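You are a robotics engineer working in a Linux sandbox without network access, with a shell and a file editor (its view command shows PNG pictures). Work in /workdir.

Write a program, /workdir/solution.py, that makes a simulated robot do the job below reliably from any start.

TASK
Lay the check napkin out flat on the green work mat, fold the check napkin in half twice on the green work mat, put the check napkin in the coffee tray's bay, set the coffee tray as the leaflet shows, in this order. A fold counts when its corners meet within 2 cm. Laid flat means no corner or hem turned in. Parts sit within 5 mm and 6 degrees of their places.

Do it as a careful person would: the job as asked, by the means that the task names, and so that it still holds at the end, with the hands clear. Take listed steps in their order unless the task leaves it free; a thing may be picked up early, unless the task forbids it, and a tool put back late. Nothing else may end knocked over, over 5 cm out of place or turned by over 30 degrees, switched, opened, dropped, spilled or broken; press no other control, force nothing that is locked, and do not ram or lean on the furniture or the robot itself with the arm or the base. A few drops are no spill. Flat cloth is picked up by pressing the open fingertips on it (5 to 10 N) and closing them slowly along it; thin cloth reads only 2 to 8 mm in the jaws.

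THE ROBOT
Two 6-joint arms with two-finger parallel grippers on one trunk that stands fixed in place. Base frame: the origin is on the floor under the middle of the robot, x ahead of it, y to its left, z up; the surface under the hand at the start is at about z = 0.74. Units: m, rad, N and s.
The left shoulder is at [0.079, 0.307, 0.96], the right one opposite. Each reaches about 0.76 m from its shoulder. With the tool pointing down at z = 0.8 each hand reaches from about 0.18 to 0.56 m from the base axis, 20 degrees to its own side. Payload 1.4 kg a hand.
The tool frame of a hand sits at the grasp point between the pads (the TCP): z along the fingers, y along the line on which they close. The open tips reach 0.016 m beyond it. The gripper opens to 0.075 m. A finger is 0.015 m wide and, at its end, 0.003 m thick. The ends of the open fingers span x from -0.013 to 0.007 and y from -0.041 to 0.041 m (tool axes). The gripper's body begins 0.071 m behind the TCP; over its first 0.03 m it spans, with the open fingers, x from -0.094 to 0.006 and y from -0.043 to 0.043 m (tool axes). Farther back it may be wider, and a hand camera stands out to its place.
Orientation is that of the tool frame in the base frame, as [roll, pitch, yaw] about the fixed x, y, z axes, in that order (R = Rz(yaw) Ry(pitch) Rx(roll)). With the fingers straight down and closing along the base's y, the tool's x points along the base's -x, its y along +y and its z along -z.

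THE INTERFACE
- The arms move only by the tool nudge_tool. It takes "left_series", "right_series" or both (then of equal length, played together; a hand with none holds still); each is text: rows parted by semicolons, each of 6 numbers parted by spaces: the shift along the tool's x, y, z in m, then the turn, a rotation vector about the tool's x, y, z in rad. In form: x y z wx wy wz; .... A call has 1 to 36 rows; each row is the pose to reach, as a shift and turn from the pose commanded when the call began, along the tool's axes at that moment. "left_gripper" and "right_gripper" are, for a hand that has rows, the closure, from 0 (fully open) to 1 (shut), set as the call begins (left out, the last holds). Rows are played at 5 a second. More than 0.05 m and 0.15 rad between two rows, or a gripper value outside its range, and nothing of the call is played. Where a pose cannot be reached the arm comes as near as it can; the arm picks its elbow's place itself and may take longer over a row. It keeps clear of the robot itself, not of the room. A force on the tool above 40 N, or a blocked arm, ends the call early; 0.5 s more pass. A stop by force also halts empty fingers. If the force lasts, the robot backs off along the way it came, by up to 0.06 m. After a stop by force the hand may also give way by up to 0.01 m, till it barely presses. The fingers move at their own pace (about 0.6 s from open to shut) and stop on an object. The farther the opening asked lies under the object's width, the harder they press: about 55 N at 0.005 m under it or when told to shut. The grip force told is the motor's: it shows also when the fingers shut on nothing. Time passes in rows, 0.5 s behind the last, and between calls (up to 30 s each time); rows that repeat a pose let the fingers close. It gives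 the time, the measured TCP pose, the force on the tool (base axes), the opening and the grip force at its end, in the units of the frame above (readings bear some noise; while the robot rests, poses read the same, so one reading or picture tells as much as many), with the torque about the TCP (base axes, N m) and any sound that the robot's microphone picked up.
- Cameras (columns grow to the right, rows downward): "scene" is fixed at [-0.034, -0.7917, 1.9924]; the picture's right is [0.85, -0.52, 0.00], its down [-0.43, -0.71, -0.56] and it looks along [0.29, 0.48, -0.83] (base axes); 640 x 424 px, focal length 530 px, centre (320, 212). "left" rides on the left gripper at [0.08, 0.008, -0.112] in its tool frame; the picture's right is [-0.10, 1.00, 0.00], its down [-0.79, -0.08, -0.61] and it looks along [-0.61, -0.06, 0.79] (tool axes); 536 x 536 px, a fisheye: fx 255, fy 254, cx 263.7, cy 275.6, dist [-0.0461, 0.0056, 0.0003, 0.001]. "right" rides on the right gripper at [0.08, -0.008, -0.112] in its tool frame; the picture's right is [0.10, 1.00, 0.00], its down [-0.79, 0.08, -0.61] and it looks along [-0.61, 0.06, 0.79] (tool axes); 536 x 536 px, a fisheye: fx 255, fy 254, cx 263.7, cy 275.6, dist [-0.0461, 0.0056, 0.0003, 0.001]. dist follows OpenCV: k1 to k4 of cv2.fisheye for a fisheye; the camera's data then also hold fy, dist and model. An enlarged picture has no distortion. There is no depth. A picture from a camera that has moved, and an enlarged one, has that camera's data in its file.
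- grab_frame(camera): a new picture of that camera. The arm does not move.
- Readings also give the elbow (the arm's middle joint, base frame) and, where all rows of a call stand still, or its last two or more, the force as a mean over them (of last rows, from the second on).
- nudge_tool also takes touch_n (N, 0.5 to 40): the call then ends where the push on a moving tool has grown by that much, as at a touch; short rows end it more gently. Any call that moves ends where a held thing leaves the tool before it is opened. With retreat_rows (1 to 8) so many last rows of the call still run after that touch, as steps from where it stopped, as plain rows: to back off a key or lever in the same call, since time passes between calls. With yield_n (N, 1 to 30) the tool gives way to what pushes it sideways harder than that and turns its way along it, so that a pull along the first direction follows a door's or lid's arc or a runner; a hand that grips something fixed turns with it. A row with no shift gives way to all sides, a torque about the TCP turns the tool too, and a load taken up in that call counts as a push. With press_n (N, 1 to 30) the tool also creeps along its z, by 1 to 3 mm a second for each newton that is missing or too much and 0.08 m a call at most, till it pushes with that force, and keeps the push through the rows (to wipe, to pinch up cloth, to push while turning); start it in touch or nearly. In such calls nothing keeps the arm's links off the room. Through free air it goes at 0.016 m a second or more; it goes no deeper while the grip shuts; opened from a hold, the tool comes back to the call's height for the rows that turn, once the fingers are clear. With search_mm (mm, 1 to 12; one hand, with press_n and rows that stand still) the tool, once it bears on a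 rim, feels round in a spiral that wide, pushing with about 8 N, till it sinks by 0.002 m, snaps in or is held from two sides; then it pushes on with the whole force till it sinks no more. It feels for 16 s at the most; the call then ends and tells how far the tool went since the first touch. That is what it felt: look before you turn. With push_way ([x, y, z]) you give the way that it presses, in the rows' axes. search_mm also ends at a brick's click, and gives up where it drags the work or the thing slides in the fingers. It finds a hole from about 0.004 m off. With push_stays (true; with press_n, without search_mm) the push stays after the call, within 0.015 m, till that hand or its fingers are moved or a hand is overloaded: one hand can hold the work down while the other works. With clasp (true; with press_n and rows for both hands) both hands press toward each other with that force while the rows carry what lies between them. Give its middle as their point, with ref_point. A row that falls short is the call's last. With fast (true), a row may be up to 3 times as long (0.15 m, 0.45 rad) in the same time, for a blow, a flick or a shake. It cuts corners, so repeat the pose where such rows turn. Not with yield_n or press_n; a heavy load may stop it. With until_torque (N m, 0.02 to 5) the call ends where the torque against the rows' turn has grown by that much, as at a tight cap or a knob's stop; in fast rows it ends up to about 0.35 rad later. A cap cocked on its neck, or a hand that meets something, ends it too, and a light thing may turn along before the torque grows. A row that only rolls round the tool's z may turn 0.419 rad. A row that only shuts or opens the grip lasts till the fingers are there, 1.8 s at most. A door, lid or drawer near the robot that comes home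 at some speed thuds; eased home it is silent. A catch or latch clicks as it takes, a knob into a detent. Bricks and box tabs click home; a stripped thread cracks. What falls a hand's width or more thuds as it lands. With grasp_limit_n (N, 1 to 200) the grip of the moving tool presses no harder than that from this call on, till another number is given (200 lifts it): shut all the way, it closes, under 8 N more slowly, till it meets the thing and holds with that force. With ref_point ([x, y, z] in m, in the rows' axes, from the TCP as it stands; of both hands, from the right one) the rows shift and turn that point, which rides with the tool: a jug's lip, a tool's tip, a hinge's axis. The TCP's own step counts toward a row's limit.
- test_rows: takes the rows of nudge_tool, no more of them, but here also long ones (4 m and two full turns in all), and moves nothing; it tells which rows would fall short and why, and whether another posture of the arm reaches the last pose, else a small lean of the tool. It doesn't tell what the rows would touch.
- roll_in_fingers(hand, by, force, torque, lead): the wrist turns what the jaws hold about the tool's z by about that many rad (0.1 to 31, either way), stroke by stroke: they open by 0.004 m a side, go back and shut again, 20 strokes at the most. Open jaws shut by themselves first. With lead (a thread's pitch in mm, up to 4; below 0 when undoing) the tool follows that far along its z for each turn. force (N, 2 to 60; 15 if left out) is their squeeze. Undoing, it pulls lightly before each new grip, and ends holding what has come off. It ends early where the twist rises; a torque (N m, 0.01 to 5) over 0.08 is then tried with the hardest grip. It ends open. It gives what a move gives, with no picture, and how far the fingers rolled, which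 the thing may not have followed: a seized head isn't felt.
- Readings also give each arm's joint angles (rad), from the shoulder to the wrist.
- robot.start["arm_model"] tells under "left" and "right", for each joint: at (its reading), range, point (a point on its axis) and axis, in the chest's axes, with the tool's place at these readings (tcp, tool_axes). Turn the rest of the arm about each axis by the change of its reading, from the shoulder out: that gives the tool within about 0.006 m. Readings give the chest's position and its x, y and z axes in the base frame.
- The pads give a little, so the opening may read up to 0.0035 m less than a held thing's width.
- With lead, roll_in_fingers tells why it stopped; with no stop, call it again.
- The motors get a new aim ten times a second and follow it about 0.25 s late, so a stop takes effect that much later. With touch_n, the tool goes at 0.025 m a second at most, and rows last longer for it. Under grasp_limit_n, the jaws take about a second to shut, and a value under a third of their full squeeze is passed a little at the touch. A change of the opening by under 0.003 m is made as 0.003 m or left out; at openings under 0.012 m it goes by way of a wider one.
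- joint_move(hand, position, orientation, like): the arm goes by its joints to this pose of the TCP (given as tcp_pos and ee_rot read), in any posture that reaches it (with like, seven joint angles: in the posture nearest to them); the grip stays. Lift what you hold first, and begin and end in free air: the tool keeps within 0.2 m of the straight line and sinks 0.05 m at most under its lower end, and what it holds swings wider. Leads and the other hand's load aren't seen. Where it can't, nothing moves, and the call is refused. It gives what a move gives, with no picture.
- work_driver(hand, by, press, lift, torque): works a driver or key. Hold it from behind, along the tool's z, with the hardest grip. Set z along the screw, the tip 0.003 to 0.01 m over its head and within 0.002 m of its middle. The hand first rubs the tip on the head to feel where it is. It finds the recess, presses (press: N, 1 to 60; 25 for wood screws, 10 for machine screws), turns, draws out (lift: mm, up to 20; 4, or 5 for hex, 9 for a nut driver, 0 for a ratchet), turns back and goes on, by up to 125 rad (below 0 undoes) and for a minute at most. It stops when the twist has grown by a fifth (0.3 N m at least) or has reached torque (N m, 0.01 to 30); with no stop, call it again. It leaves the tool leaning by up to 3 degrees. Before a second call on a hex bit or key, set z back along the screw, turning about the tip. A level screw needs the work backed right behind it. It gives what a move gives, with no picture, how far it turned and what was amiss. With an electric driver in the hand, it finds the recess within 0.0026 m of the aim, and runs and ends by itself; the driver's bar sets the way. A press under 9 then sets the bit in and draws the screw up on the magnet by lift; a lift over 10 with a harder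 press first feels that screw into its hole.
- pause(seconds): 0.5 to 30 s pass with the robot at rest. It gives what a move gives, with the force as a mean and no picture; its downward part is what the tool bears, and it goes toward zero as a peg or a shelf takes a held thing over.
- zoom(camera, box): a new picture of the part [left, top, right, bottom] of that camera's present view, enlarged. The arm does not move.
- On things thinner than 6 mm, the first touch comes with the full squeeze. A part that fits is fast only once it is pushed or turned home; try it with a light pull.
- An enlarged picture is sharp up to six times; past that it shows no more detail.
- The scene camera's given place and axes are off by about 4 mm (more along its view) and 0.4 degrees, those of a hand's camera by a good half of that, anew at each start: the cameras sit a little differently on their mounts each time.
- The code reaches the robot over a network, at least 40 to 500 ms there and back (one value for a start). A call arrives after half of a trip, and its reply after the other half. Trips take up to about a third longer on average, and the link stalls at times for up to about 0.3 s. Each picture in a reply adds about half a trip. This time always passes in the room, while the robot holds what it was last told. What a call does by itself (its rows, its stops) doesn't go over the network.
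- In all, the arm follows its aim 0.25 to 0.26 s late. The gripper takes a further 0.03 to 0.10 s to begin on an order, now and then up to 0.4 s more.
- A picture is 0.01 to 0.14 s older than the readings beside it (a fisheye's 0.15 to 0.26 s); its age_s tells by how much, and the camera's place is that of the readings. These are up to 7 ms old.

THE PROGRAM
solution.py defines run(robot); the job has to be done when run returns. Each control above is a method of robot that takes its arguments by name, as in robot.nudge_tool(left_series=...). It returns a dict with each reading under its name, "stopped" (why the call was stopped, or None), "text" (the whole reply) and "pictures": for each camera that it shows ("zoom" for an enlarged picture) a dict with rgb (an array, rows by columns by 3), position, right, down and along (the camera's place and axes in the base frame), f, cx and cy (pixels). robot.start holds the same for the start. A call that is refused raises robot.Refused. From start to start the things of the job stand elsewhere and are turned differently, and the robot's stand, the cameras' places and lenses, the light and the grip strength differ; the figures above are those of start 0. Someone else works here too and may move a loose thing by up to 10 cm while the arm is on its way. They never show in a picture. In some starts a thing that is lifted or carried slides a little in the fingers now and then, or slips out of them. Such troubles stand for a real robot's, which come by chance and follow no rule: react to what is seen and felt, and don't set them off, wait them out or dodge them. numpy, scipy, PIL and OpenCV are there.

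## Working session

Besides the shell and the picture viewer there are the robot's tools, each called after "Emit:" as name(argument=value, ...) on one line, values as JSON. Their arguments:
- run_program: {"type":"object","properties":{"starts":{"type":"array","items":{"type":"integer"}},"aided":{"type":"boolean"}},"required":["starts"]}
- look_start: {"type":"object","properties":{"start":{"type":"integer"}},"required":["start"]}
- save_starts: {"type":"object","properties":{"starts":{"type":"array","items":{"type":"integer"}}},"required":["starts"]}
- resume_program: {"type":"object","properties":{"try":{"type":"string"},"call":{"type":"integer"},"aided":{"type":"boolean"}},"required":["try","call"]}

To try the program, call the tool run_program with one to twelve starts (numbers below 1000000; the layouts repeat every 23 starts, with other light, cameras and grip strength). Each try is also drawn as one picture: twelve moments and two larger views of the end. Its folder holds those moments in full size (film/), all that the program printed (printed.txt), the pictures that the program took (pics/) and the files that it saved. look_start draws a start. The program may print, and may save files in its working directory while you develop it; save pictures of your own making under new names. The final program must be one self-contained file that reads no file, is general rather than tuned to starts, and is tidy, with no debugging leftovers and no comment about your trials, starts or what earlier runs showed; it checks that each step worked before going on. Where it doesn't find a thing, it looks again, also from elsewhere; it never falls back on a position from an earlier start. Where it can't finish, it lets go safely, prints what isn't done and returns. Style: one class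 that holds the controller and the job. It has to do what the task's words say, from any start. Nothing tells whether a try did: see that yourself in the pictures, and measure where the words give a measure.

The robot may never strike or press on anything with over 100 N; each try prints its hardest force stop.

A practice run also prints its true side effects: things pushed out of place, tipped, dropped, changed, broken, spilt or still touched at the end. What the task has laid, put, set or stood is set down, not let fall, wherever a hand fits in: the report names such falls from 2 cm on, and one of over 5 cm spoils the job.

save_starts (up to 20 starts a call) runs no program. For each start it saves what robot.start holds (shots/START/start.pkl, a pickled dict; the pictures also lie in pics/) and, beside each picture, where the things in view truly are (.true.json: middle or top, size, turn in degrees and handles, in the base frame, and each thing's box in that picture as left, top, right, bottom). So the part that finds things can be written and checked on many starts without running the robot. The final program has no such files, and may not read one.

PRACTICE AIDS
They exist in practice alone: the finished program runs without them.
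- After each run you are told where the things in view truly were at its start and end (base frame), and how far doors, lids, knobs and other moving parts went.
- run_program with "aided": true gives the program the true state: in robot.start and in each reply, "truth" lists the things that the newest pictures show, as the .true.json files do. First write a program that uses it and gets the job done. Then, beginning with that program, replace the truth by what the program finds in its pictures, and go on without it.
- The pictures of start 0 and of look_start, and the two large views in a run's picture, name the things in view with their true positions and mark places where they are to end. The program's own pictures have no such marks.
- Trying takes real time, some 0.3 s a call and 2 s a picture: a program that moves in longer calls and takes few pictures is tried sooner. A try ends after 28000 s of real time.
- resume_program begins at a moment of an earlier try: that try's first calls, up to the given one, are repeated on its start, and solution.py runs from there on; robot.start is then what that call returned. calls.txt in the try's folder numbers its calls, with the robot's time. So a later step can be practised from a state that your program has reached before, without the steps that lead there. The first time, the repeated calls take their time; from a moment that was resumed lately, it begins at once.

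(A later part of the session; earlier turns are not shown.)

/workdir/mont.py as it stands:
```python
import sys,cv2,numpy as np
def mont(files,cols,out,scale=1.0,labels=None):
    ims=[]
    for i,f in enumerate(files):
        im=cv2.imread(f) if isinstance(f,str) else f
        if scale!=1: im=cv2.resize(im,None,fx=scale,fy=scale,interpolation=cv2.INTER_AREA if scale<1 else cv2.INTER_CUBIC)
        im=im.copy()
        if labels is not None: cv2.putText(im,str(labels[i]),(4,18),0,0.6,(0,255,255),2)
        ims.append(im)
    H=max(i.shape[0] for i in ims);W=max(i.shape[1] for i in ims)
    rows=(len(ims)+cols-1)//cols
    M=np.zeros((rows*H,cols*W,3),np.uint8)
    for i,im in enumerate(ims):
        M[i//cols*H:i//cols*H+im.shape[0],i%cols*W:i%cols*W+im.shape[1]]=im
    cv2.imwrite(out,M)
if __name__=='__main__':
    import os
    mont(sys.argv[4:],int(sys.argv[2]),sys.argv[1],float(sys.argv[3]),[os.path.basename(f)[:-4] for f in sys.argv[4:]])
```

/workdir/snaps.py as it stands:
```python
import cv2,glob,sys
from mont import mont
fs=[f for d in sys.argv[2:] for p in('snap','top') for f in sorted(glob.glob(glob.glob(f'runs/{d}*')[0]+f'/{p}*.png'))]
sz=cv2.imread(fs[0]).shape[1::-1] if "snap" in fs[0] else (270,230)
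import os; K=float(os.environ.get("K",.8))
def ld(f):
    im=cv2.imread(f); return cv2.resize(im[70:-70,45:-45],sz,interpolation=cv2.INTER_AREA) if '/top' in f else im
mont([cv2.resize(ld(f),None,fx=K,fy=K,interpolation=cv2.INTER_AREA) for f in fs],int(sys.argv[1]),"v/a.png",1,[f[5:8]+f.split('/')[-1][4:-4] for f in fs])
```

Emit:
resume_program(try="113_start78", call=178, aided=true)

```text
start 78: the program ran to its end; ended at 278 s after 18 calls; force stops 0; side effects: ct napkin is still touched; picture: runs/116_start78/film.png
truly, at the start (base frame, m): check napkin middle [0.48, 0.036, 0.765], its own corners [[0.516, 0.164, 0.743], [0.489, 0.046, 0.74], [0.371, -0.043, 0.748], [0.525, 0.027, 0.747]], 21% lying open; coffee tray's bay top [0.446, -0.169, 0.746], turned -106.0 degrees; coffee tray middle [0.537, -0.196, 0.75], turned -106.0 degrees; blue coffee beaker middle [0.365, 0.445, 0.771], turned -99.0 degrees; blue coffee beaker middle [0.435, 0.348, 0.771], turned -99.0 degrees; cream pourer middle [0.519, 0.334, 0.778], turned -99.0 degrees; small tumbler middle [0.533, 0.418, 0.782], turned -99.0 degrees; small tumbler middle [0.603, 0.32, 0.782], turned -99.0 degrees; yellow sugar pot middle [0.449, 0.432, 0.77], turned -99.0 degrees; sugar pot lid middle [0.351, 0.362, 0.759], turned -99.0 degrees; crockery tray middle [0.484, 0.383, 0.746], turned -99.0 degrees
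truly, at the end (base frame, m): check napkin middle [0.414, -0.518, 0.75], its own corners [[0.436, -0.413, 0.754], [0.442, -0.409, 0.751], [0.44, -0.407, 0.747], [0.435, -0.412, 0.747]], 23% lying open; green work mat top [0.52, 0.05, 0.74], turned 0.0 degrees; coffee tray's bay top [0.41, -0.515, 0.746], turned -142.0 degrees; coffee tray middle [0.469, -0.591, 0.75], turned -142.0 degrees; blue coffee beaker middle [0.365, 0.445, 0.771], turned -99.0 degrees; blue coffee beaker middle [0.435, 0.348, 0.771], turned -99.0 degrees; cream pourer middle [0.519, 0.334, 0.778], turned -99.0 degrees; small tumbler middle [0.533, 0.418, 0.782], turned -99.0 degrees; small tumbler middle [0.603, 0.32, 0.782], turned -99.0 degrees; yellow sugar pot middle [0.449, 0.432, 0.77], turned -99.0 degrees; sugar pot lid middle [0.351, 0.362, 0.759], turned -99.0 degrees; crockery tray middle [0.484, 0.383, 0.746], turned -99.0 degrees
```

```bash
cd /workdir; for d in $(ls -d runs/* | tail -2); do echo $d; grep "^L\|^END" $d/log.txt | cut -c1-230; rm -f $d/top*.png; done; K=1 python3 snaps.py 4 115 116
```

```text
runs/115_start78
L from 113_start78 v29 253.0
L {'lag': ([0, 0.3, 0.85, 1], [0, -30, -30, -15]), 'zs': ([0, 0.66, 1], [0.012, 0.014, 0.034])}
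L s4 open 0.21 y [4, 0, 4, 3] x [-6, 0, 1, -11] z [9, 5, 1, 1] D [6, 8, 9, 11, 12, 12] top 38 hz 13 t 270.5
L s6 open 0.16 y [2, 0, 4, -2] x [-2, 0, -1, -11] z [7, 5, 1, 1] D [3, 6, 6, 12, 12, 12] top 53 hz 33 t 272.8
L s7 open 0.15 y [6, 0, 7, 2] x [-2, 0, -4, -13] z [22, 20, 4, 1] D [7, 11, 18, 18, 23, 24] top 52 hz 32 t 274.2
L s10 open 0.16 y [2, 0, 3, -7] x [-3, 0, -3, -8] z [23, 21, 16, 15] D [4, 7, 7, 11, 12, 13] top 38 hz 17 t 277.5
runs/116_start78
L from 113_start78 v29 253.0
L {'lag': ([0, 0.3, 1], [0, 20, 15]), 'tow': ([0, 0.17, 0.5, 1], [0, 0.012, 0.03, 0.04]), 'zs': ([0, 1], [0.016, 0.034])}
L s4 open 0.23 y [0, 0, 3, -3] x [-8, 0, -1, -10] z [9, 5, 1, 1] D [5, 9, 9, 11, 11, 11] top 51 hz 29 t 271.2
L s6 open 0.23 y [-6, 0, 1, -10] x [-6, 0, -4, -5] z [8, 5, 1, 1] D [6, 8, 9, 10, 11, 12] top 54 hz 33 t 273.4
L s7 open 0.22 y [-7, 0, 0, -10] x [-4, 0, -3, -3] z [8, 5, 1, 1] D [5, 8, 9, 10, 10, 11] top 53 hz 32 t 274.9
L s10 open 0.23 y [-4, 0, 2, -3] x [-6, 0, -2, -7] z [14, 11, 7, 7] D [5, 7, 7, 8, 9, 10] top 34 hz 15 t 278.2
```

View /workdir/v/a.png

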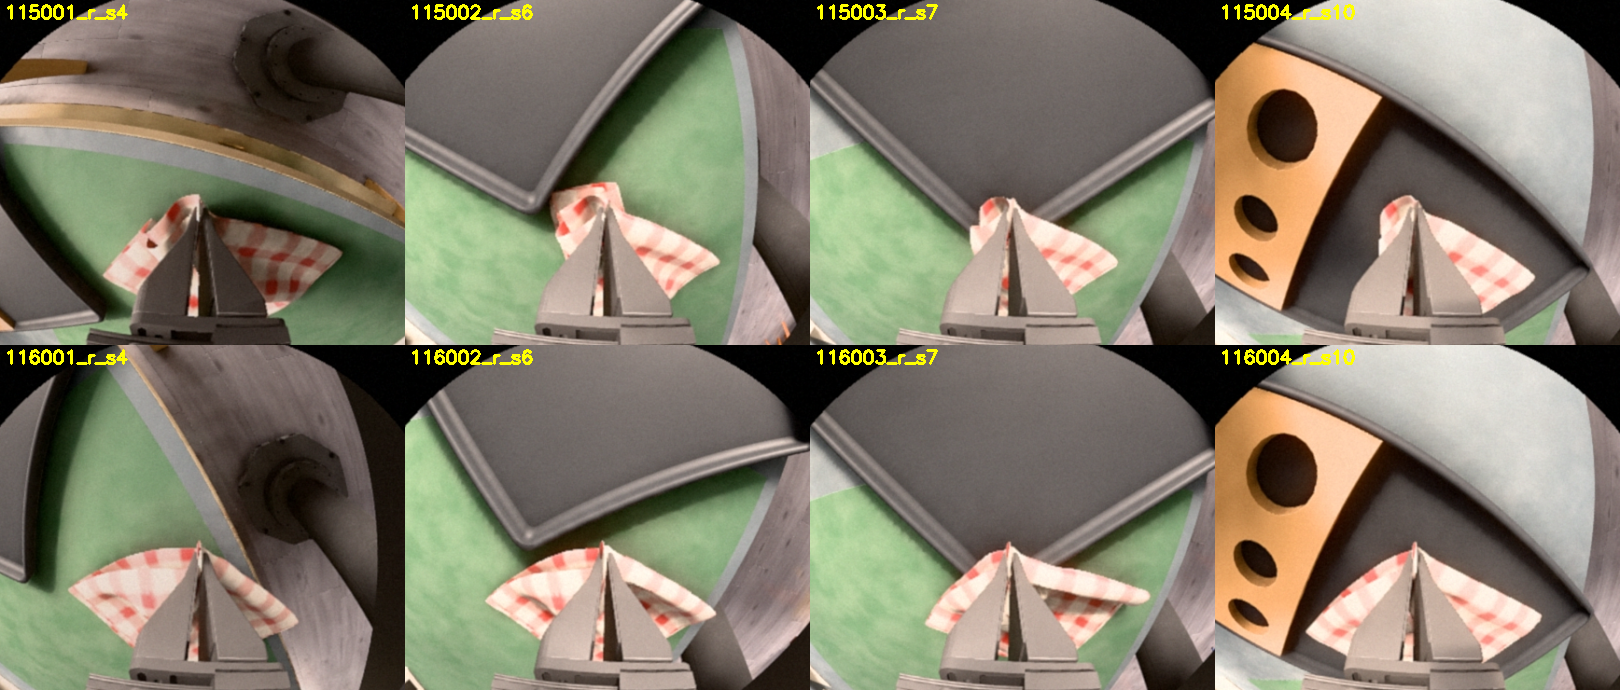

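```bash
cd /workdir; wc -l src/*.py; cat src/l_cloth.py
```

```text
    77 src/a_head.py
   211 src/b_geom.py
    95 src/c_tray.py
   303 src/d_napkin.py
   135 src/dev.py
   178 src/e_parts.py
   466 src/k_motion.py
   547 src/l_cloth.py
   231 src/m_parts.py
    29 src/z_run.py
  2272 total

    # ------------------------------------------------------------ handling the napkin

    def read_napkin(self, view, middle, half=0.29):
        off_limits = [(self.tray, TRAY_HALF + 0.008), (self.crockery, CROCKERY_HALF + 0.008)]
        return read_napkin(view, middle, off_limits, half)

    def find_napkin(self):
        """Look at the napkin from above, and from elsewhere till a view shows all of it."""
        work = self.work + [NAPKIN / 2, 0]
        place, best = self.napkin_at, None
        for hand, z, back, aside in (("right", 1.04, 0.12, 0), ("right", 1.08, 0.12, -0.15), ("left", 1.06, 0.12, 0.1),
                                     ("left", 1.08, 0.18, 0.25), ("right", 1.08, 0.18, -0.3)):
            place = place if best or place is self.napkin_at and not aside else work + [0, aside]
            self.travel({h: self.viewpoint(h, place, z, back) if h == hand else self.parked(h) for h in HANDS}, hold=1)
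            napkin = self.read_napkin(self.look(hand), place)
            if napkin and (not best or napkin["area"] > best["area"] or napkin["cut"].sum() < 8):
                best, place = napkin, napkin["middle"]
                if napkin["cut"].sum() < 8:
                    break
        if not best:
            raise Trouble("the napkin isn't found")
        self.napkin_at = best["middle"]
        return best

    def refined(self, hand, napkin, place, about=None):
        """A place on the napkin, corrected by a close look from the hand over it. Where it is known
        about where it lies, the pattern can't mislead by a whole check."""
        closer = self.read_napkin(self.look(hand), place, 0.25)
        if not closer:
            raise Trouble("the napkin has moved")
        guess, reach = (np.zeros(2), 0.04) if about is None else (about - place, 0.014)
        shift, fit = shift_between(napkin, closer, place - 0.012 * self.goal[hand][1][:2, 0], guess, reach)
        self.pr("SHIFT", hand, shift, fit)
        if fit < 0.7 or length(shift - guess) > 0.035:
            raise Trouble("the napkin has moved")
        return place + shift

    def holds_cloth(self, hand):
        return 0.0003 < self.width(hand) < 0.02

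    def press_on_cloth(self, grips, shifts=None, opening=None):
        """Press the fingertips on the mat. The arms give a little toward their shoulders."""
        poses = {}
        for hand, (place, *stance) in grips.items():
            place = place + 0.002 * unit(place - self.shoulder(hand)) + (shifts[hand] if shifts else 0)
            poses[hand] = standing(place, 0.002, *stance)
        self.move(poses, pace=0.015, opening=opening, push=dict.fromkeys(grips, -7 * UP), slips=True)

    def work_jaws(self, grips, start, end, outward):
        """Take the pressed jaws from one opening to another, while each hand moves so that only
        its outward fingertip slides."""
        for width in np.linspace(start, end, 5)[1:]:
            shifts = {hand: (width - start) / 2 * outward[hand] for hand in grips}
            self.press_on_cloth(grips, shifts, dict.fromkeys(grips, width) if end > start else None)
            if end < start:
                self.jaws(dict.fromkeys(grips, width), grasp_limit_n=30, slips=True)

    def hover(self, grips, opening, z=0.085):
        """Go over grips, which map a hand to (place, heading, lean[, tilt]), to look closely."""
        poses = {hand: standing(place, z, *stance) for hand, (place, *stance) in grips.items()}
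        self.travel({**{hand: self.parked(hand) for hand in HANDS}, **poses},
                    opening=dict.fromkeys(grips, opening), hold=1)

    def come_down(self, grips):
        self.move({hand: standing(place, 0.022, *stance) for hand, (place, *stance) in grips.items()}, pace=0.03)
        self.settle(grips, within=0.002, tries=2)
        self.press_on_cloth(grips)

    def centre(self, hand, napkin, aim, grip, within):
        """Come down anew till a place on the napkin lies midway between the pressed fingertips.
        Gives the grip, and where that place is seen."""
        place, *stance = grip
        seen = place
        for left in (2, 1, 0):
            tip, axes = self.pose(hand)
            seen = self.refined(hand, napkin, aim, seen)
            miss = (seen - tip[:2]) @ axes[:2, 1]
            self.pr("MISS", hand, (1000 * miss * axes[:2, 1]).round(1), self.reply[hand + "_moment"], self.width(hand))
            if abs(miss) < within or not left:
                return (place, *stance), seen
            place = place + 0.8 * miss * axes[:2, 1]
            self.come_down({hand: (place, *stance)})

    def pinch(self, napkin, aims, exact=False):
        """Pinch up the napkin at the grips over which the hands hover."""
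        grips = {hand: (self.refined(hand, napkin, place), *stance) for hand, (place, *stance) in aims.items()}
        self.come_down(grips)
        for hand in grips if exact else ():
            self.centre(hand, napkin, aims[hand][0], grips[hand], 0.002)
        self.snap("press")
        self.shut_on_cloth(grips)

    def shut_on_cloth(self, hands):
        """Shut the pressed jaws, gently at first, and ease them off the mat."""
        for limit in (30, 200):
            self.jaws(dict.fromkeys(hands, 0), grasp_limit_n=limit, slips=True)
        self.snap("shut")
        self.move({hand: self.raised(hand, self.goal[hand][0][2] + 0.01) for hand in hands}, pace=0.01, slips=True)
        self.pr("W", [self.width(hand) for hand in hands])
        if not all(map(self.holds_cloth, hands)):
            raise Trouble("a pinch came up empty")

    def scoop(self, hand, napkin, edge, heading):
        """Take all layers at the left edge: one fingertip holds them down while the other, set on
        the mat beside them, pushes them up against it. Gives the place on the napkin that is held,
        as it was read, and how far the napkin was dragged along."""
        inward, stance = way(heading - 90), (heading, 5, -2.5)
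        aim, mark = edge + (PLEAT - SCOOP / 2) * inward, edge + 0.11 * inward
        self.hover({hand: (aim, *stance)}, SCOOP)
        grip = self.refined(hand, napkin, aim), *stance
        self.come_down({hand: grip})
        grip, seen = self.centre(hand, napkin, aim, grip, 0.003)
        before = self.refined(hand, napkin, mark, mark + seen - aim)
        self.work_jaws({hand: grip}, SCOOP, 0, {hand: -inward})
        dragged = self.refined(hand, napkin, mark, before - 0.006 * inward) - before
        held = self.pose(hand)[0][:2] - (seen - aim) - dragged
        self.shut_on_cloth([hand])
        return held, dragged

    def let_go(self, opening=PINCH):
        self.jaws(dict.fromkeys(HANDS, opening))
        self.snap("open")
        self.move({hand: self.raised(hand) for hand in HANDS})

    def span(self):
        return length(self.pose("left")[0] - self.pose("right")[0])

    def held(self, grips, middle, z, span, along=90, lean=10):
        """Both hands' poses, with the line from the right to the left one turned to a heading."""
        turn = wrap(along - heading_of(grips["left"][0] - grips["right"][0]))
        poses = {}
        for hand, (_, heading, _) in grips.items():
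            place = middle + SIDE[hand] * span / 2 * way(along)
            bearing = heading_of(place - self.shoulder(hand))
            heading = bearing + np.clip(wrap(heading - bearing) + turn, -103, 103)
            facing = -SIDE[hand] * way(along) @ way(heading)
            poses[hand] = at_height(place, TABLE + z), pointing(heading, lean + facing * np.clip(250 * (0.24 - span), 0, 25))
        return poses

    def lay(self, grips, start, end, drop, span, tilt, swing=None):
        """Lay what hangs by its drop from both hands, drawing it from one place to another. The
        fingertips tilt ahead, so that a hem can't roll under, or back, so that a fold lies even.
        Where stubs hang beside the grips, the hands swing (back, inward) as these land."""
        run, back = length(end - start), unit(start - end)
        spare = max(run - drop - 0.02, 0)
        steps = [(run, drop + 0.015, 0), (run - 0.03 - 0.7 * spare, drop - 0.015 - 0.2 * spare, 0),
                 (0.058 + 0.5 * spare, 0.055, 0)]
        if swing:
            rear, slack = swing[0], np.clip(span - 0.178, 0, 2 * swing[1])
            steps += [(0.03, 0.042, 0), (0.008 - 0.3 * rear, 0.034, 0), (0.008 + 0.35 * rear, 0.02, 0.7 * slack),
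                      (0.008 + 0.7 * rear, 0.008, slack), (0.008 + 0.7 * rear, 0.004, slack), (0, 0.004, 0)]
        else:
            steps += [(0.008 + 0.5 * spare, 0.02, 0), (0.004, 0.012, 0), (0, 0.006, 0)]
        tilted = rotation(np.radians(tilt) * np.cross(UP, np.r_[back, 0]))
        poses = [{hand: (tip, tilted @ axes if z < 0.06 else axes)
                  for hand, (tip, axes) in self.held(grips, end + short * back, z, span - slack).items()}
                 for short, z, slack in steps]
        self.move(poses[0], pace=0.035, hold=3)
        self.snap("high")
        for part, pace in ((poses[1:5], 0.028), (poses[5:], 0.009)) if swing else ((poses[1:], 0.028),):
            self.move({hand: [pose[hand] for pose in part] for hand in HANDS}, pace=pace)
            self.snap("down")

    def grips_near(self, hand, napkin, tip, line):
        """Grips on a tip of the outline, as (cost, (place, heading, lean)). A pinch takes best
        where it closes along the weave with both fingertips on the cloth."""
        places = napkin["places"][napkin["mask"] & (length(napkin["places"] - tip) < 0.06)]
        places = places[np.argsort(length(places - tip))]
        weave = looked_up(napkin, "weave", places).mean()
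        inward = unit(places.mean(0) - tip)
        options = [(tip + 0.02 * inward, heading_of(inward) + turn, cost)
                   for turn, cost in ((0, 50), (180, 55), (45, 75), (-45, 75), (90, 90), (-90, 90))]
        for heading in np.degrees(np.angle(weave)) / 4 + np.arange(0, 360, 90) if abs(weave) > 0.4 else ():
            fits = pinchable(napkin, places, heading)
            if fits.any() and length(places[fits.argmax()] - tip) < 0.048:
                options.append((places[fits.argmax()], heading, 12 * abs(np.sin(np.radians(heading - line)))))
        grips = []
        for place, heading, cost in sorted(options, key=lambda option: option[2]):
            stance = len(grips) < 3 and self.stance(
                hand, place, [(heading + turn, abs(turn)) for turn in (0, 10, -10)], most_lean=40)
            for lean in (stance[1], stance[1] + 20) if stance else ():
                if lean <= 40:
                    grips.append((cost + 0.7 * lean, (place, stance[0], lean)))
        return grips

    def has_room(self, grips):
        """Whether the hands can take these grips and carry the napkin by them."""
        span = length(grips["left"][0] - grips["right"][0])
        poses = [{hand: standing(place, z, *stance) for hand, (place, *stance) in grips.items()} for z in (0, 0.11)]
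        poses.append(self.held(grips, self.work + [0.15, 0], 0.33, span - PINCH))
        return span > 0.12 and all(self.room(pose, spare=0.025) > 0.008 for pose in poses)

    def hem_grips(self, napkin):
        """Grips that close along the best far hem near its two ends, or None. Where a second hem
        may lie right under it, they keep away from the edge, so that they take only the top one."""
        narrow = min(cv2.minAreaRect(napkin["outline"].astype(np.float32))[1]) < 0.182
        doubled = self.last_step != "sides" and (narrow or (self.in_vain and napkin["area"] < 0.6))
        plans = []
        for worth, ends in hems_of(napkin, 0.026 if doubled else 0.008) if napkin["area"] > 0.37 else ():
            grips = {}
            for hand, (place, heading) in zip(HANDS, ends[::-1]):
                stance = self.stance(hand, place, [(heading - 90 + turn, abs(turn)) for turn in (0, 10, -10)])
                if stance and abs(wrap(heading - 90)) < 65:
                    grips[hand] = place, *stance
            if len(grips) == 2 and length(ends[0][0] - ends[1][0]) > 0.205 and self.has_room(grips):
                middle = (ends[0][0] + ends[1][0]) / 2
                cost = sum(0.1 * abs(heading) + 0.2 * lean for _, heading, lean in grips.values())
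                cost += sum(25 * (length(middle - place) < 0.07) for place in self.tried)
                plans.append((500 * worth - cost, len(plans), grips))
                self.pr("  hem", round(500 * worth), round(cost), [(g[0].round(3), round(g[1]), g[2]) for g in grips.values()])
        return max(plans)[2] if plans and max(plans)[0] > 0 else None

    def tip_grips(self, napkin):
        """Grips on both ends of the napkin's longest reach that the hands can get at."""
        pairs = [(length(left - right) - 0.1 * abs(unit(left - right)[0])
                  - sum(0.2 * (length((left + right) / 2 - place) < 0.04) for place in self.tried), left, right)
                 for left, right in permutations(tips_of(napkin), 2) if left[1] > right[1]]
        for _, left, right in sorted(pairs, key=lambda pair: -pair[0]):
            line = heading_of(left - right)
            choices = product(self.grips_near("left", napkin, left, line), self.grips_near("right", napkin, right, line))
            for choice in sorted(choices, key=lambda choice: choice[0][0] + choice[1][0]):
                grips = dict(zip(HANDS, (grip for _, grip in choice)))
                if self.has_room(grips):
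                    return grips
        raise Trouble("the napkin is out of reach")

    def hang(self, grips, z=0.345):
        """Lift the napkin and draw it taut between the hands. Gives their distance."""
        over = self.work + [0.15, 0]
        span = min(self.span() - 0.006, 0.29)
        self.travel(self.held(grips, over, z, span), height=TABLE + 0.15, pace=0.035)
        while span < 0.34 and span - self.span() < 0.006:
            span += 0.008 if span < 0.25 else 0.012
            self.move(self.held(grips, over, z, span))
        self.pr("SPAN", span, self.span())
        self.nap("hang")
        return self.span() - 0.003

    def spread_by_tips(self, napkin, grips):
        """Lift the heap by two tips and draw it out toward the robot."""
        self.hover(grips, PINCH)
        self.pinch(napkin, grips)
        span = self.hang(grips)
        self.lay(grips, self.work + [0.34, 0], self.work + [0.026, 0], 0.24 if span > 0.3 else 0.3, span, 30)
        self.let_go()

    def spread_by_hem(self, napkin, grips):
        """Lift the napkin by a hem, lay it down with the same face up and stroke out the pinches."""
        left, right = (grips[hand][0] for hand in HANDS)
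        self.hover(grips, PINCH)
        self.pinch(napkin, {"left": grips["left"]})
        tip, axes = self.goal["left"]
< truncated lines 266-303 >
...               for hand in HANDS}

        start, end = napkin["middle"], self.work + [NAPKIN / 2, 0]
        detour = np.array([min(end[0], self.mat_edge + 0.23), end[1]]) - (start + end) / 2
        angle = np.clip(1.12 * angle, -115, 115)        # the cloth falls behind
        radii = np.arange(0.09, 0.161, 0.005)
        depths = [looked_up(napkin, "depth", start + side * radii[:, None] * way(90 - angle / 2)) for side in (-1, 1)]
        radius = radii[np.minimum(*depths) > 0.025].max(initial=0.09)
        push = dict.fromkeys(HANDS, -7 * UP)
        self.travel(fingertips(start, radius, -angle / 2, 0.035), opening=dict.fromkeys(HANDS, 0))
        self.move(fingertips(start, radius, -angle / 2, 0.002), pace=0.012, push=push)
        path = [fingertips(start + share * (end - start) + np.sin(np.pi * share) * detour, radius,
                           (share - 0.5) * angle, 0.002) for share in np.linspace(0.125, 1, 8)]
        self.move({hand: [poses[hand] for poses in path] for hand in HANDS}, pace=0.018, push=push)
        self.move({hand: self.raised(hand) for hand in HANDS})

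    def spread(self, napkin):
        """One step toward lying flat. A heap is drawn out by its tips and then by its best hem. What
        stays turned in after that is brought to the front or back, and hung from the sides."""
        last, area = self.last_step, napkin["area"]
        self.napkin_at = self.work + [NAPKIN / 2, 0]
        if area > self.widest + 0.01:
            self.widest, self.in_vain = area, 0
        if last != "sides" and self.in_vain < 3 and area > 0.55:
            angle = best_turn(napkin) if area > 0.85 else turn_to_hem(napkin, again=last == "hem")
            astray = area > 0.85 and length(napkin["middle"] - self.napkin_at) > 0.07
            if last != "turn" and (abs(angle) > 25 or astray):
                self.last_step = "turn"
                return self.turn_napkin(napkin, angle)
            if area > 0.85:
                self.last_step = "sides"
                return self.spread_by_sides(napkin)
        grips = (self.in_vain < 3 or last == "sides") and self.hem_grips(napkin)
        self.last_step = "hem" if grips else "tips"
        grips = grips or self.tip_grips(napkin)
        self.tried = self.tried[-3:] + [(grips["left"][0] + grips["right"][0]) / 2]
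        if self.last_step == "hem":
            self.spread_by_hem(napkin, grips)
            self.in_vain, self.tried = self.in_vain + 1, []
        else:
            self.spread_by_tips(napkin, grips)
            self.widest, self.in_vain, self.tried = 0, 0, [self.work + [0.02, 0]]

    def fold_lengthwise(self, napkin):
        """Pinch up both ends of the middle line, lift the napkin by them and lay it down double.
        Where the cloth is skewed so that the next fold would part the corners, the line is turned."""
        middles = side_middles(napkin)
        first = (middles @ way(90)).argmax()
        right, left = halving_thread(napkin, heading_of(middles[first] - middles[first - 2]))
        line = heading_of(left - right)
        inset = 0.015 * way(line) + np.clip(0.125 * skew_of(napkin) + 0.0015, 0, 0.0045) * way(line - 90)
        grips = {hand: (end - SIDE[hand] * inset, line + 90 + 90 * SIDE[hand], 10)
                 for hand, end in zip(HANDS, (left, right))}
        if not self.has_room(grips):
            raise Trouble("the napkin's sides are out of reach")
        self.hover(grips, 0.034)
        self.pinch(napkin, grips, exact=True)
        left, right = (self.goal[hand][0][:2] for hand in HANDS)
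        span = length(left - right)
        self.move(self.held(grips, (left + right) / 2, 0.205, span, line), pace=0.025)
        self.pr("SPAN", span, self.span())
        self.nap("hang")
        self.lay(grips, self.fold_at + [0.255, 0], self.fold_at, 0.175, span, -25)
        self.let_go(0.02)
        self.napkin_at = self.fold_at + [NAPKIN / 4, 0]

    def fold_over(self, napkin):
        """Carry the left end of the doubled napkin over onto the right one, turning the hand with
        it. The grip leaves the hem curled back, so that is smoothed out."""
        hand, corners = "right", quadrangle(napkin)[0]
        far_left, near_left, near_right, far_right = np.roll(corners, -(corners @ way(45)).argmax(), 0)
        across, heading = unit(far_right - far_left), heading_of(far_right - far_left) + 90
        end = (near_right + far_right) / 2
        self.hover({hand: (end - PLEAT * across, heading)}, SCOOP, 0.035)
        shift = self.refined(hand, napkin, end - 0.02 * across) - (end - 0.02 * across)
        held, dragged = self.scoop(hand, napkin, (far_left + near_left) / 2, heading)
        # The grip lands on its mirror image, short by what the fold's bend gives back.
        mirrored = far_right + held - far_left - (2 * (held - far_left) @ across + 0.007) * across
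        grip, landing = self.goal[hand][0][:2], mirrored + shift + dragged - 0.002 * way(heading)
        self.pr("FOLD2 held", (1000 * (held - far_left)).round(1), "dragged", (1000 * dragged).round(1), "shift", (1000 * shift).round(1), "landing", landing)
        radius = length(landing - grip) / 2
        self.move({hand: [standing(grip + (1 - np.cos(np.radians(angle))) / 2 * (landing - grip),
                                   0.013 + 0.85 * radius * np.sin(np.radians(angle)) ** 1.3, heading, 5,
                                   tilt=np.interp(angle, [60, 160], [0, 55]))
                          for angle in (15, 35, 60, 90, 120, 145, 165, 180)]}, pace=0.02)
        self.settle([hand], within=0.002, tries=2)
        self.jaws({hand: 0.016})
        tip, axes = self.goal[hand]
        self.move({hand: (tip - 0.07 * axes[:, 2] + 0.02 * UP, axes)}, pace=0.02)
        self.lay4("out")
        self.napkin_at, self.closed_corner = end - NAPKIN / 4 * across, heading + 135
        for aside in (0.055, 0, -0.055):
            self.smooth(end + shift + dragged + aside * way(heading), heading)
        if self.overhang(end + shift + dragged, heading) > 0.013 + self.slack:
            self.folds = None

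    def smooth(self, hem, heading):
        """Hold the napkin down near its fold with the left hand, and wipe its top half out to the
        right, past a place on its hem, with one fingertip of the right hand."""
        def pin(z):
            return standing(hem + 0.145 * way(heading + 90), z, heading, tilt=-45)

        def wipe(short, z):
            return standing(hem + (short - JAW / 2) * way(heading + 90), z, heading, tilt=-6)

        self.travel({"left": pin(0.03), "right": wipe(0.095, 0.05)}, TABLE + 0.06, opening={"left": 0, "right": JAW})
        self.move({"left": pin(0.003)}, pace=0.015, push={"left": -9 * UP})
        self.move({"right": [wipe(0.095, 0.024), wipe(0.095, 0.002), wipe(-0.012, 0.002)]}, pace=0.013)
        self.move({hand: self.raised(hand, TABLE + 0.06) for hand in HANDS})
        self.lay4("smoothed")

    def overhang(self, hem, heading):
        """How far the napkin's right edge now lies beyond a place where its bottom hem was."""
        self.hover({"right": (hem, heading)}, JAW, 0.035)
        napkin = self.read_napkin(self.look("right"), hem, 0.25)
        if not napkin:
            raise Trouble("the napkin has moved")
        ahead, aside = unplaced(np.r_[hem, heading], napkin["outline"][~napkin["cut"]]).T
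        beyond = -aside[(np.abs(ahead - 0.015) < 0.045) & (np.abs(aside) < 0.035)]
        self.pr("OVERHANG", len(beyond), len(beyond) and (1000 * np.percentile(beyond, [10, 50, 90])).round(1))
        return np.median(beyond) if len(beyond) > 10 else 0

    def put_in_bay(self, napkin):
        """Squeeze the corner in which both folds meet, swing it round and draw the napkin over the
        coffee tray's corner into the bay. Drawn so, and low, its layers keep their places."""
        hand, inset, hitch, z = "right", 0.02, 0.135, 0.034
        corners = quadrangle(napkin)[0]
        first = (corners @ way(self.closed_corner)).argmax()
        heading = heading_of(corners[first - 2] - corners[first])
        grips = {hand: (corners[first] + inset * way(heading), heading, 0)}
        self.hover(grips, 0.05)
        self.pinch(napkin, grips)
        self.carry_note("gripped")
        pivot = self.goal[hand][0][:2] + hitch * way(heading)
        back, bay = self.tray[2] + 135, placed(self.tray, [BAY, 0])
        inside = placed(self.tray, [BAY - 0.008, -0.003])       # the napkin trails toward the cork
        end = inside - (NAPKIN / 8 ** 0.5 - inset) * way(back)

        def towing(place, z, heading):
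            return standing(place, z, min(heading, heading_of(place - self.shoulder(hand)) + 109))

        swing = [(share, heading + share * (back - heading)) for share in np.linspace(1 / 6, 1, 6)]
        path = [towing(pivot - (hitch + 0.02 * share) * way(turned), 0.012 + share * (z - 0.012), turned)
                for share, turned in swing]
        path += [towing(place, z, back) for place in (bay + 0.12 * way(back), inside + 0.03 * way(back), end + 0.02 * way(back))]
        self.stowed = True
        try:
            self.move({hand: path + [towing(end, 0.016, back)]}, pace=0.019)
        finally:
            self.closed_corner = heading_of(self.goal[hand][1][:, 0])
        self.carry_note("down")
        self.snap("down")
        self.jaws({hand: PINCH})
        self.move({hand: self.raised(hand, TABLE + 0.06)})
        crease = end + 0.008 * way(back)
        self.move({hand: standing(crease, 0.06, back - 90)}, opening={hand: 0.022})
        self.move({hand: standing(crease, 0.008, back - 90)}, pace=0.012, push={hand: -7 * UP}, slips=True)
        self.snap("pressed")
        self.move({hand: self.raised(hand)})

    def napkin_in_bay(self):
        """What a view from above shows of the napkin within the bay's rim, or None."""
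        self.travel({"right": self.viewpoint("right", placed(self.tray, [BAY, 0]), 1.0), "left": self.parked("left")},
                    opening={"right": JAW}, hold=1)
        view = self.look("right")
        if not self.sight_tray(view):
            self.find_tray("right")
        return read_bay(self.calibrated(view), self.tray)

    def fetch_back(self, napkin):
        """Take the napkin out of the bay by its topmost layer and lay it on the work place."""
        hand, place = "right", napkin["places"].reshape(-1, 2)[napkin["depth"].argmax()]
        stance = self.stance(hand, place, [(weave_heading(napkin) - turn, 0) for turn in (0, 90)])
        if not stance:
            raise Trouble("the napkin is out of reach")
        self.hover({hand: (place, *stance)}, PINCH)
        self.move({hand: standing(place, 0.03, *stance)})
        self.move({hand: standing(place, 0.008, *stance)}, pace=0.012, push={hand: -7 * UP}, slips=True)
        self.shut_on_cloth([hand])
        self.napkin_at = self.work + [NAPKIN / 2, 0]
        self.move({hand: [standing(place, 0.3, *stance)] + [
            standing(self.napkin_at + [ahead, 0], z, 0, 10) for ahead, z in ((0.06, 0.3), (0.04, 0.2), (-0.09, 0.025))]},
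            pace=0.03)
        self.let_go()

    def release_napkin(self):
        """After a failed step: set the napkin down on the mat, open the jaws and take the hands apart."""
        apart = 0.01 * unit((self.pose("left")[0] - self.pose("right")[0]) * [1, 1, 0])
        if self.room(self.goal) < 0.03:
            self.attempt(self.move, {hand: (tip + SIDE[hand] * apart, axes) for hand, (tip, axes) in self.goal.items()})
        holding = {hand: self.goal[hand] for hand in HANDS if self.holds_cloth(hand)}
        if any(tip[2] > TABLE + 0.05 for tip, _ in holding.values()):
            shift = self.work + [0.2, 0] - np.mean([tip[:2] for tip, _ in holding.values()], 0)
            if len(holding) == 1:
                free = next(hand for hand in HANDS if hand not in holding)
                self.attempt(self.travel, {free: self.parked(free)})
            self.attempt(self.move, {hand: [(at_height(tip[:2] + shift, tip[2]), axes),
                                            (at_height(tip[:2] + shift - [0.05, 0], TABLE + 0.03), axes)]
                                     for hand, (tip, axes) in holding.items()}, pace=0.03)
        self.attempt(self.let_go)
        self.withdraw()

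    def clear_the_mat(self):
        """Choose where to work, clear of the crockery, and slide the coffee tray to the right of that,
        with a corner of its bay toward the mat."""
        crockery = placed(self.crockery, CROCKERY_HALF * np.array([[1, -1], [-1, -1]]))[:, 1].min()
        self.work = np.array([max(self.mat_edge + 0.035, 0.295), min(0.0, crockery - 0.25)])
        x = max(self.mat_edge + 0.03, 0.305)
        self.fold_at = np.array([x, min(self.work[1], np.sqrt(0.497 ** 2 - (x + 0.066) ** 2) - 0.415)])
        self.napkin_at = self.work + [NAPKIN / 2, 0]
        edge = min(self.work[1] - 0.29, self.fold_at[1] - 0.265)
        bay = np.array([min(self.mat_edge + 0.19, 0.41), edge - 0.173])
        self.stations = {"home": self.stations.get("home", self.tray), "aside": np.r_[bay - BAY * way(-54), -54],
                         "square": np.array([min(self.work[0] + 0.2, self.mat_edge + 0.28), edge - 0.13, 0]),
                         "beside": np.array([max(self.mat_edge + 0.14, 0.34), min(crockery - 0.24, 0.05), 90])}
        self.slide_tray("aside")

    def napkin_step(self):
        """Look at the napkin and take the step that it needs next. Where the last step has left it
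        untidy, the work starts anew."""
        if self.stowed:
            napkin = self.napkin_in_bay()
            self.bay_note(napkin)
            if napkin and folds_in(napkin, self.slack + 0.014, self.closed_corner) == 2:
                self.put_away = True
                return
            if napkin:
                self.folds = None
                self.fetch_back(napkin)
            self.stowed = False
        napkin = self.find_napkin()
        seen = folds_in(napkin, self.slack, self.closed_corner)
        self.quad_note(napkin)
        self.folds = seen if seen == 0 or (self.folds is not None and seen in (self.folds, self.folds + 1)) else None
        self.lay4("folds %s" % self.folds)
        if self.folds is None:
            self.spread(napkin)
        else:
            self.widest, self.last_step = 0, None
            (self.fold_lengthwise, self.fold_over, self.put_in_bay)[self.folds](napkin)

    def do_napkin(self):
        """Flatten, fold and stow the napkin. The longer that takes, the nearer to the allowed
        2 cm a fold may come."""
        failures = 0
        for step in range(self.P.get("steps", 40)):
            self.slack = min(0.0002 * step, 0.004)
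            if self.attempt(self.napkin_step):
                failures = 0
            else:
                self.release_napkin()
                failures += 1
            if self.put_away:
                return
            if failures > 2:
                self.folds = None
        raise Trouble("the napkin doesn't come out neat")
```

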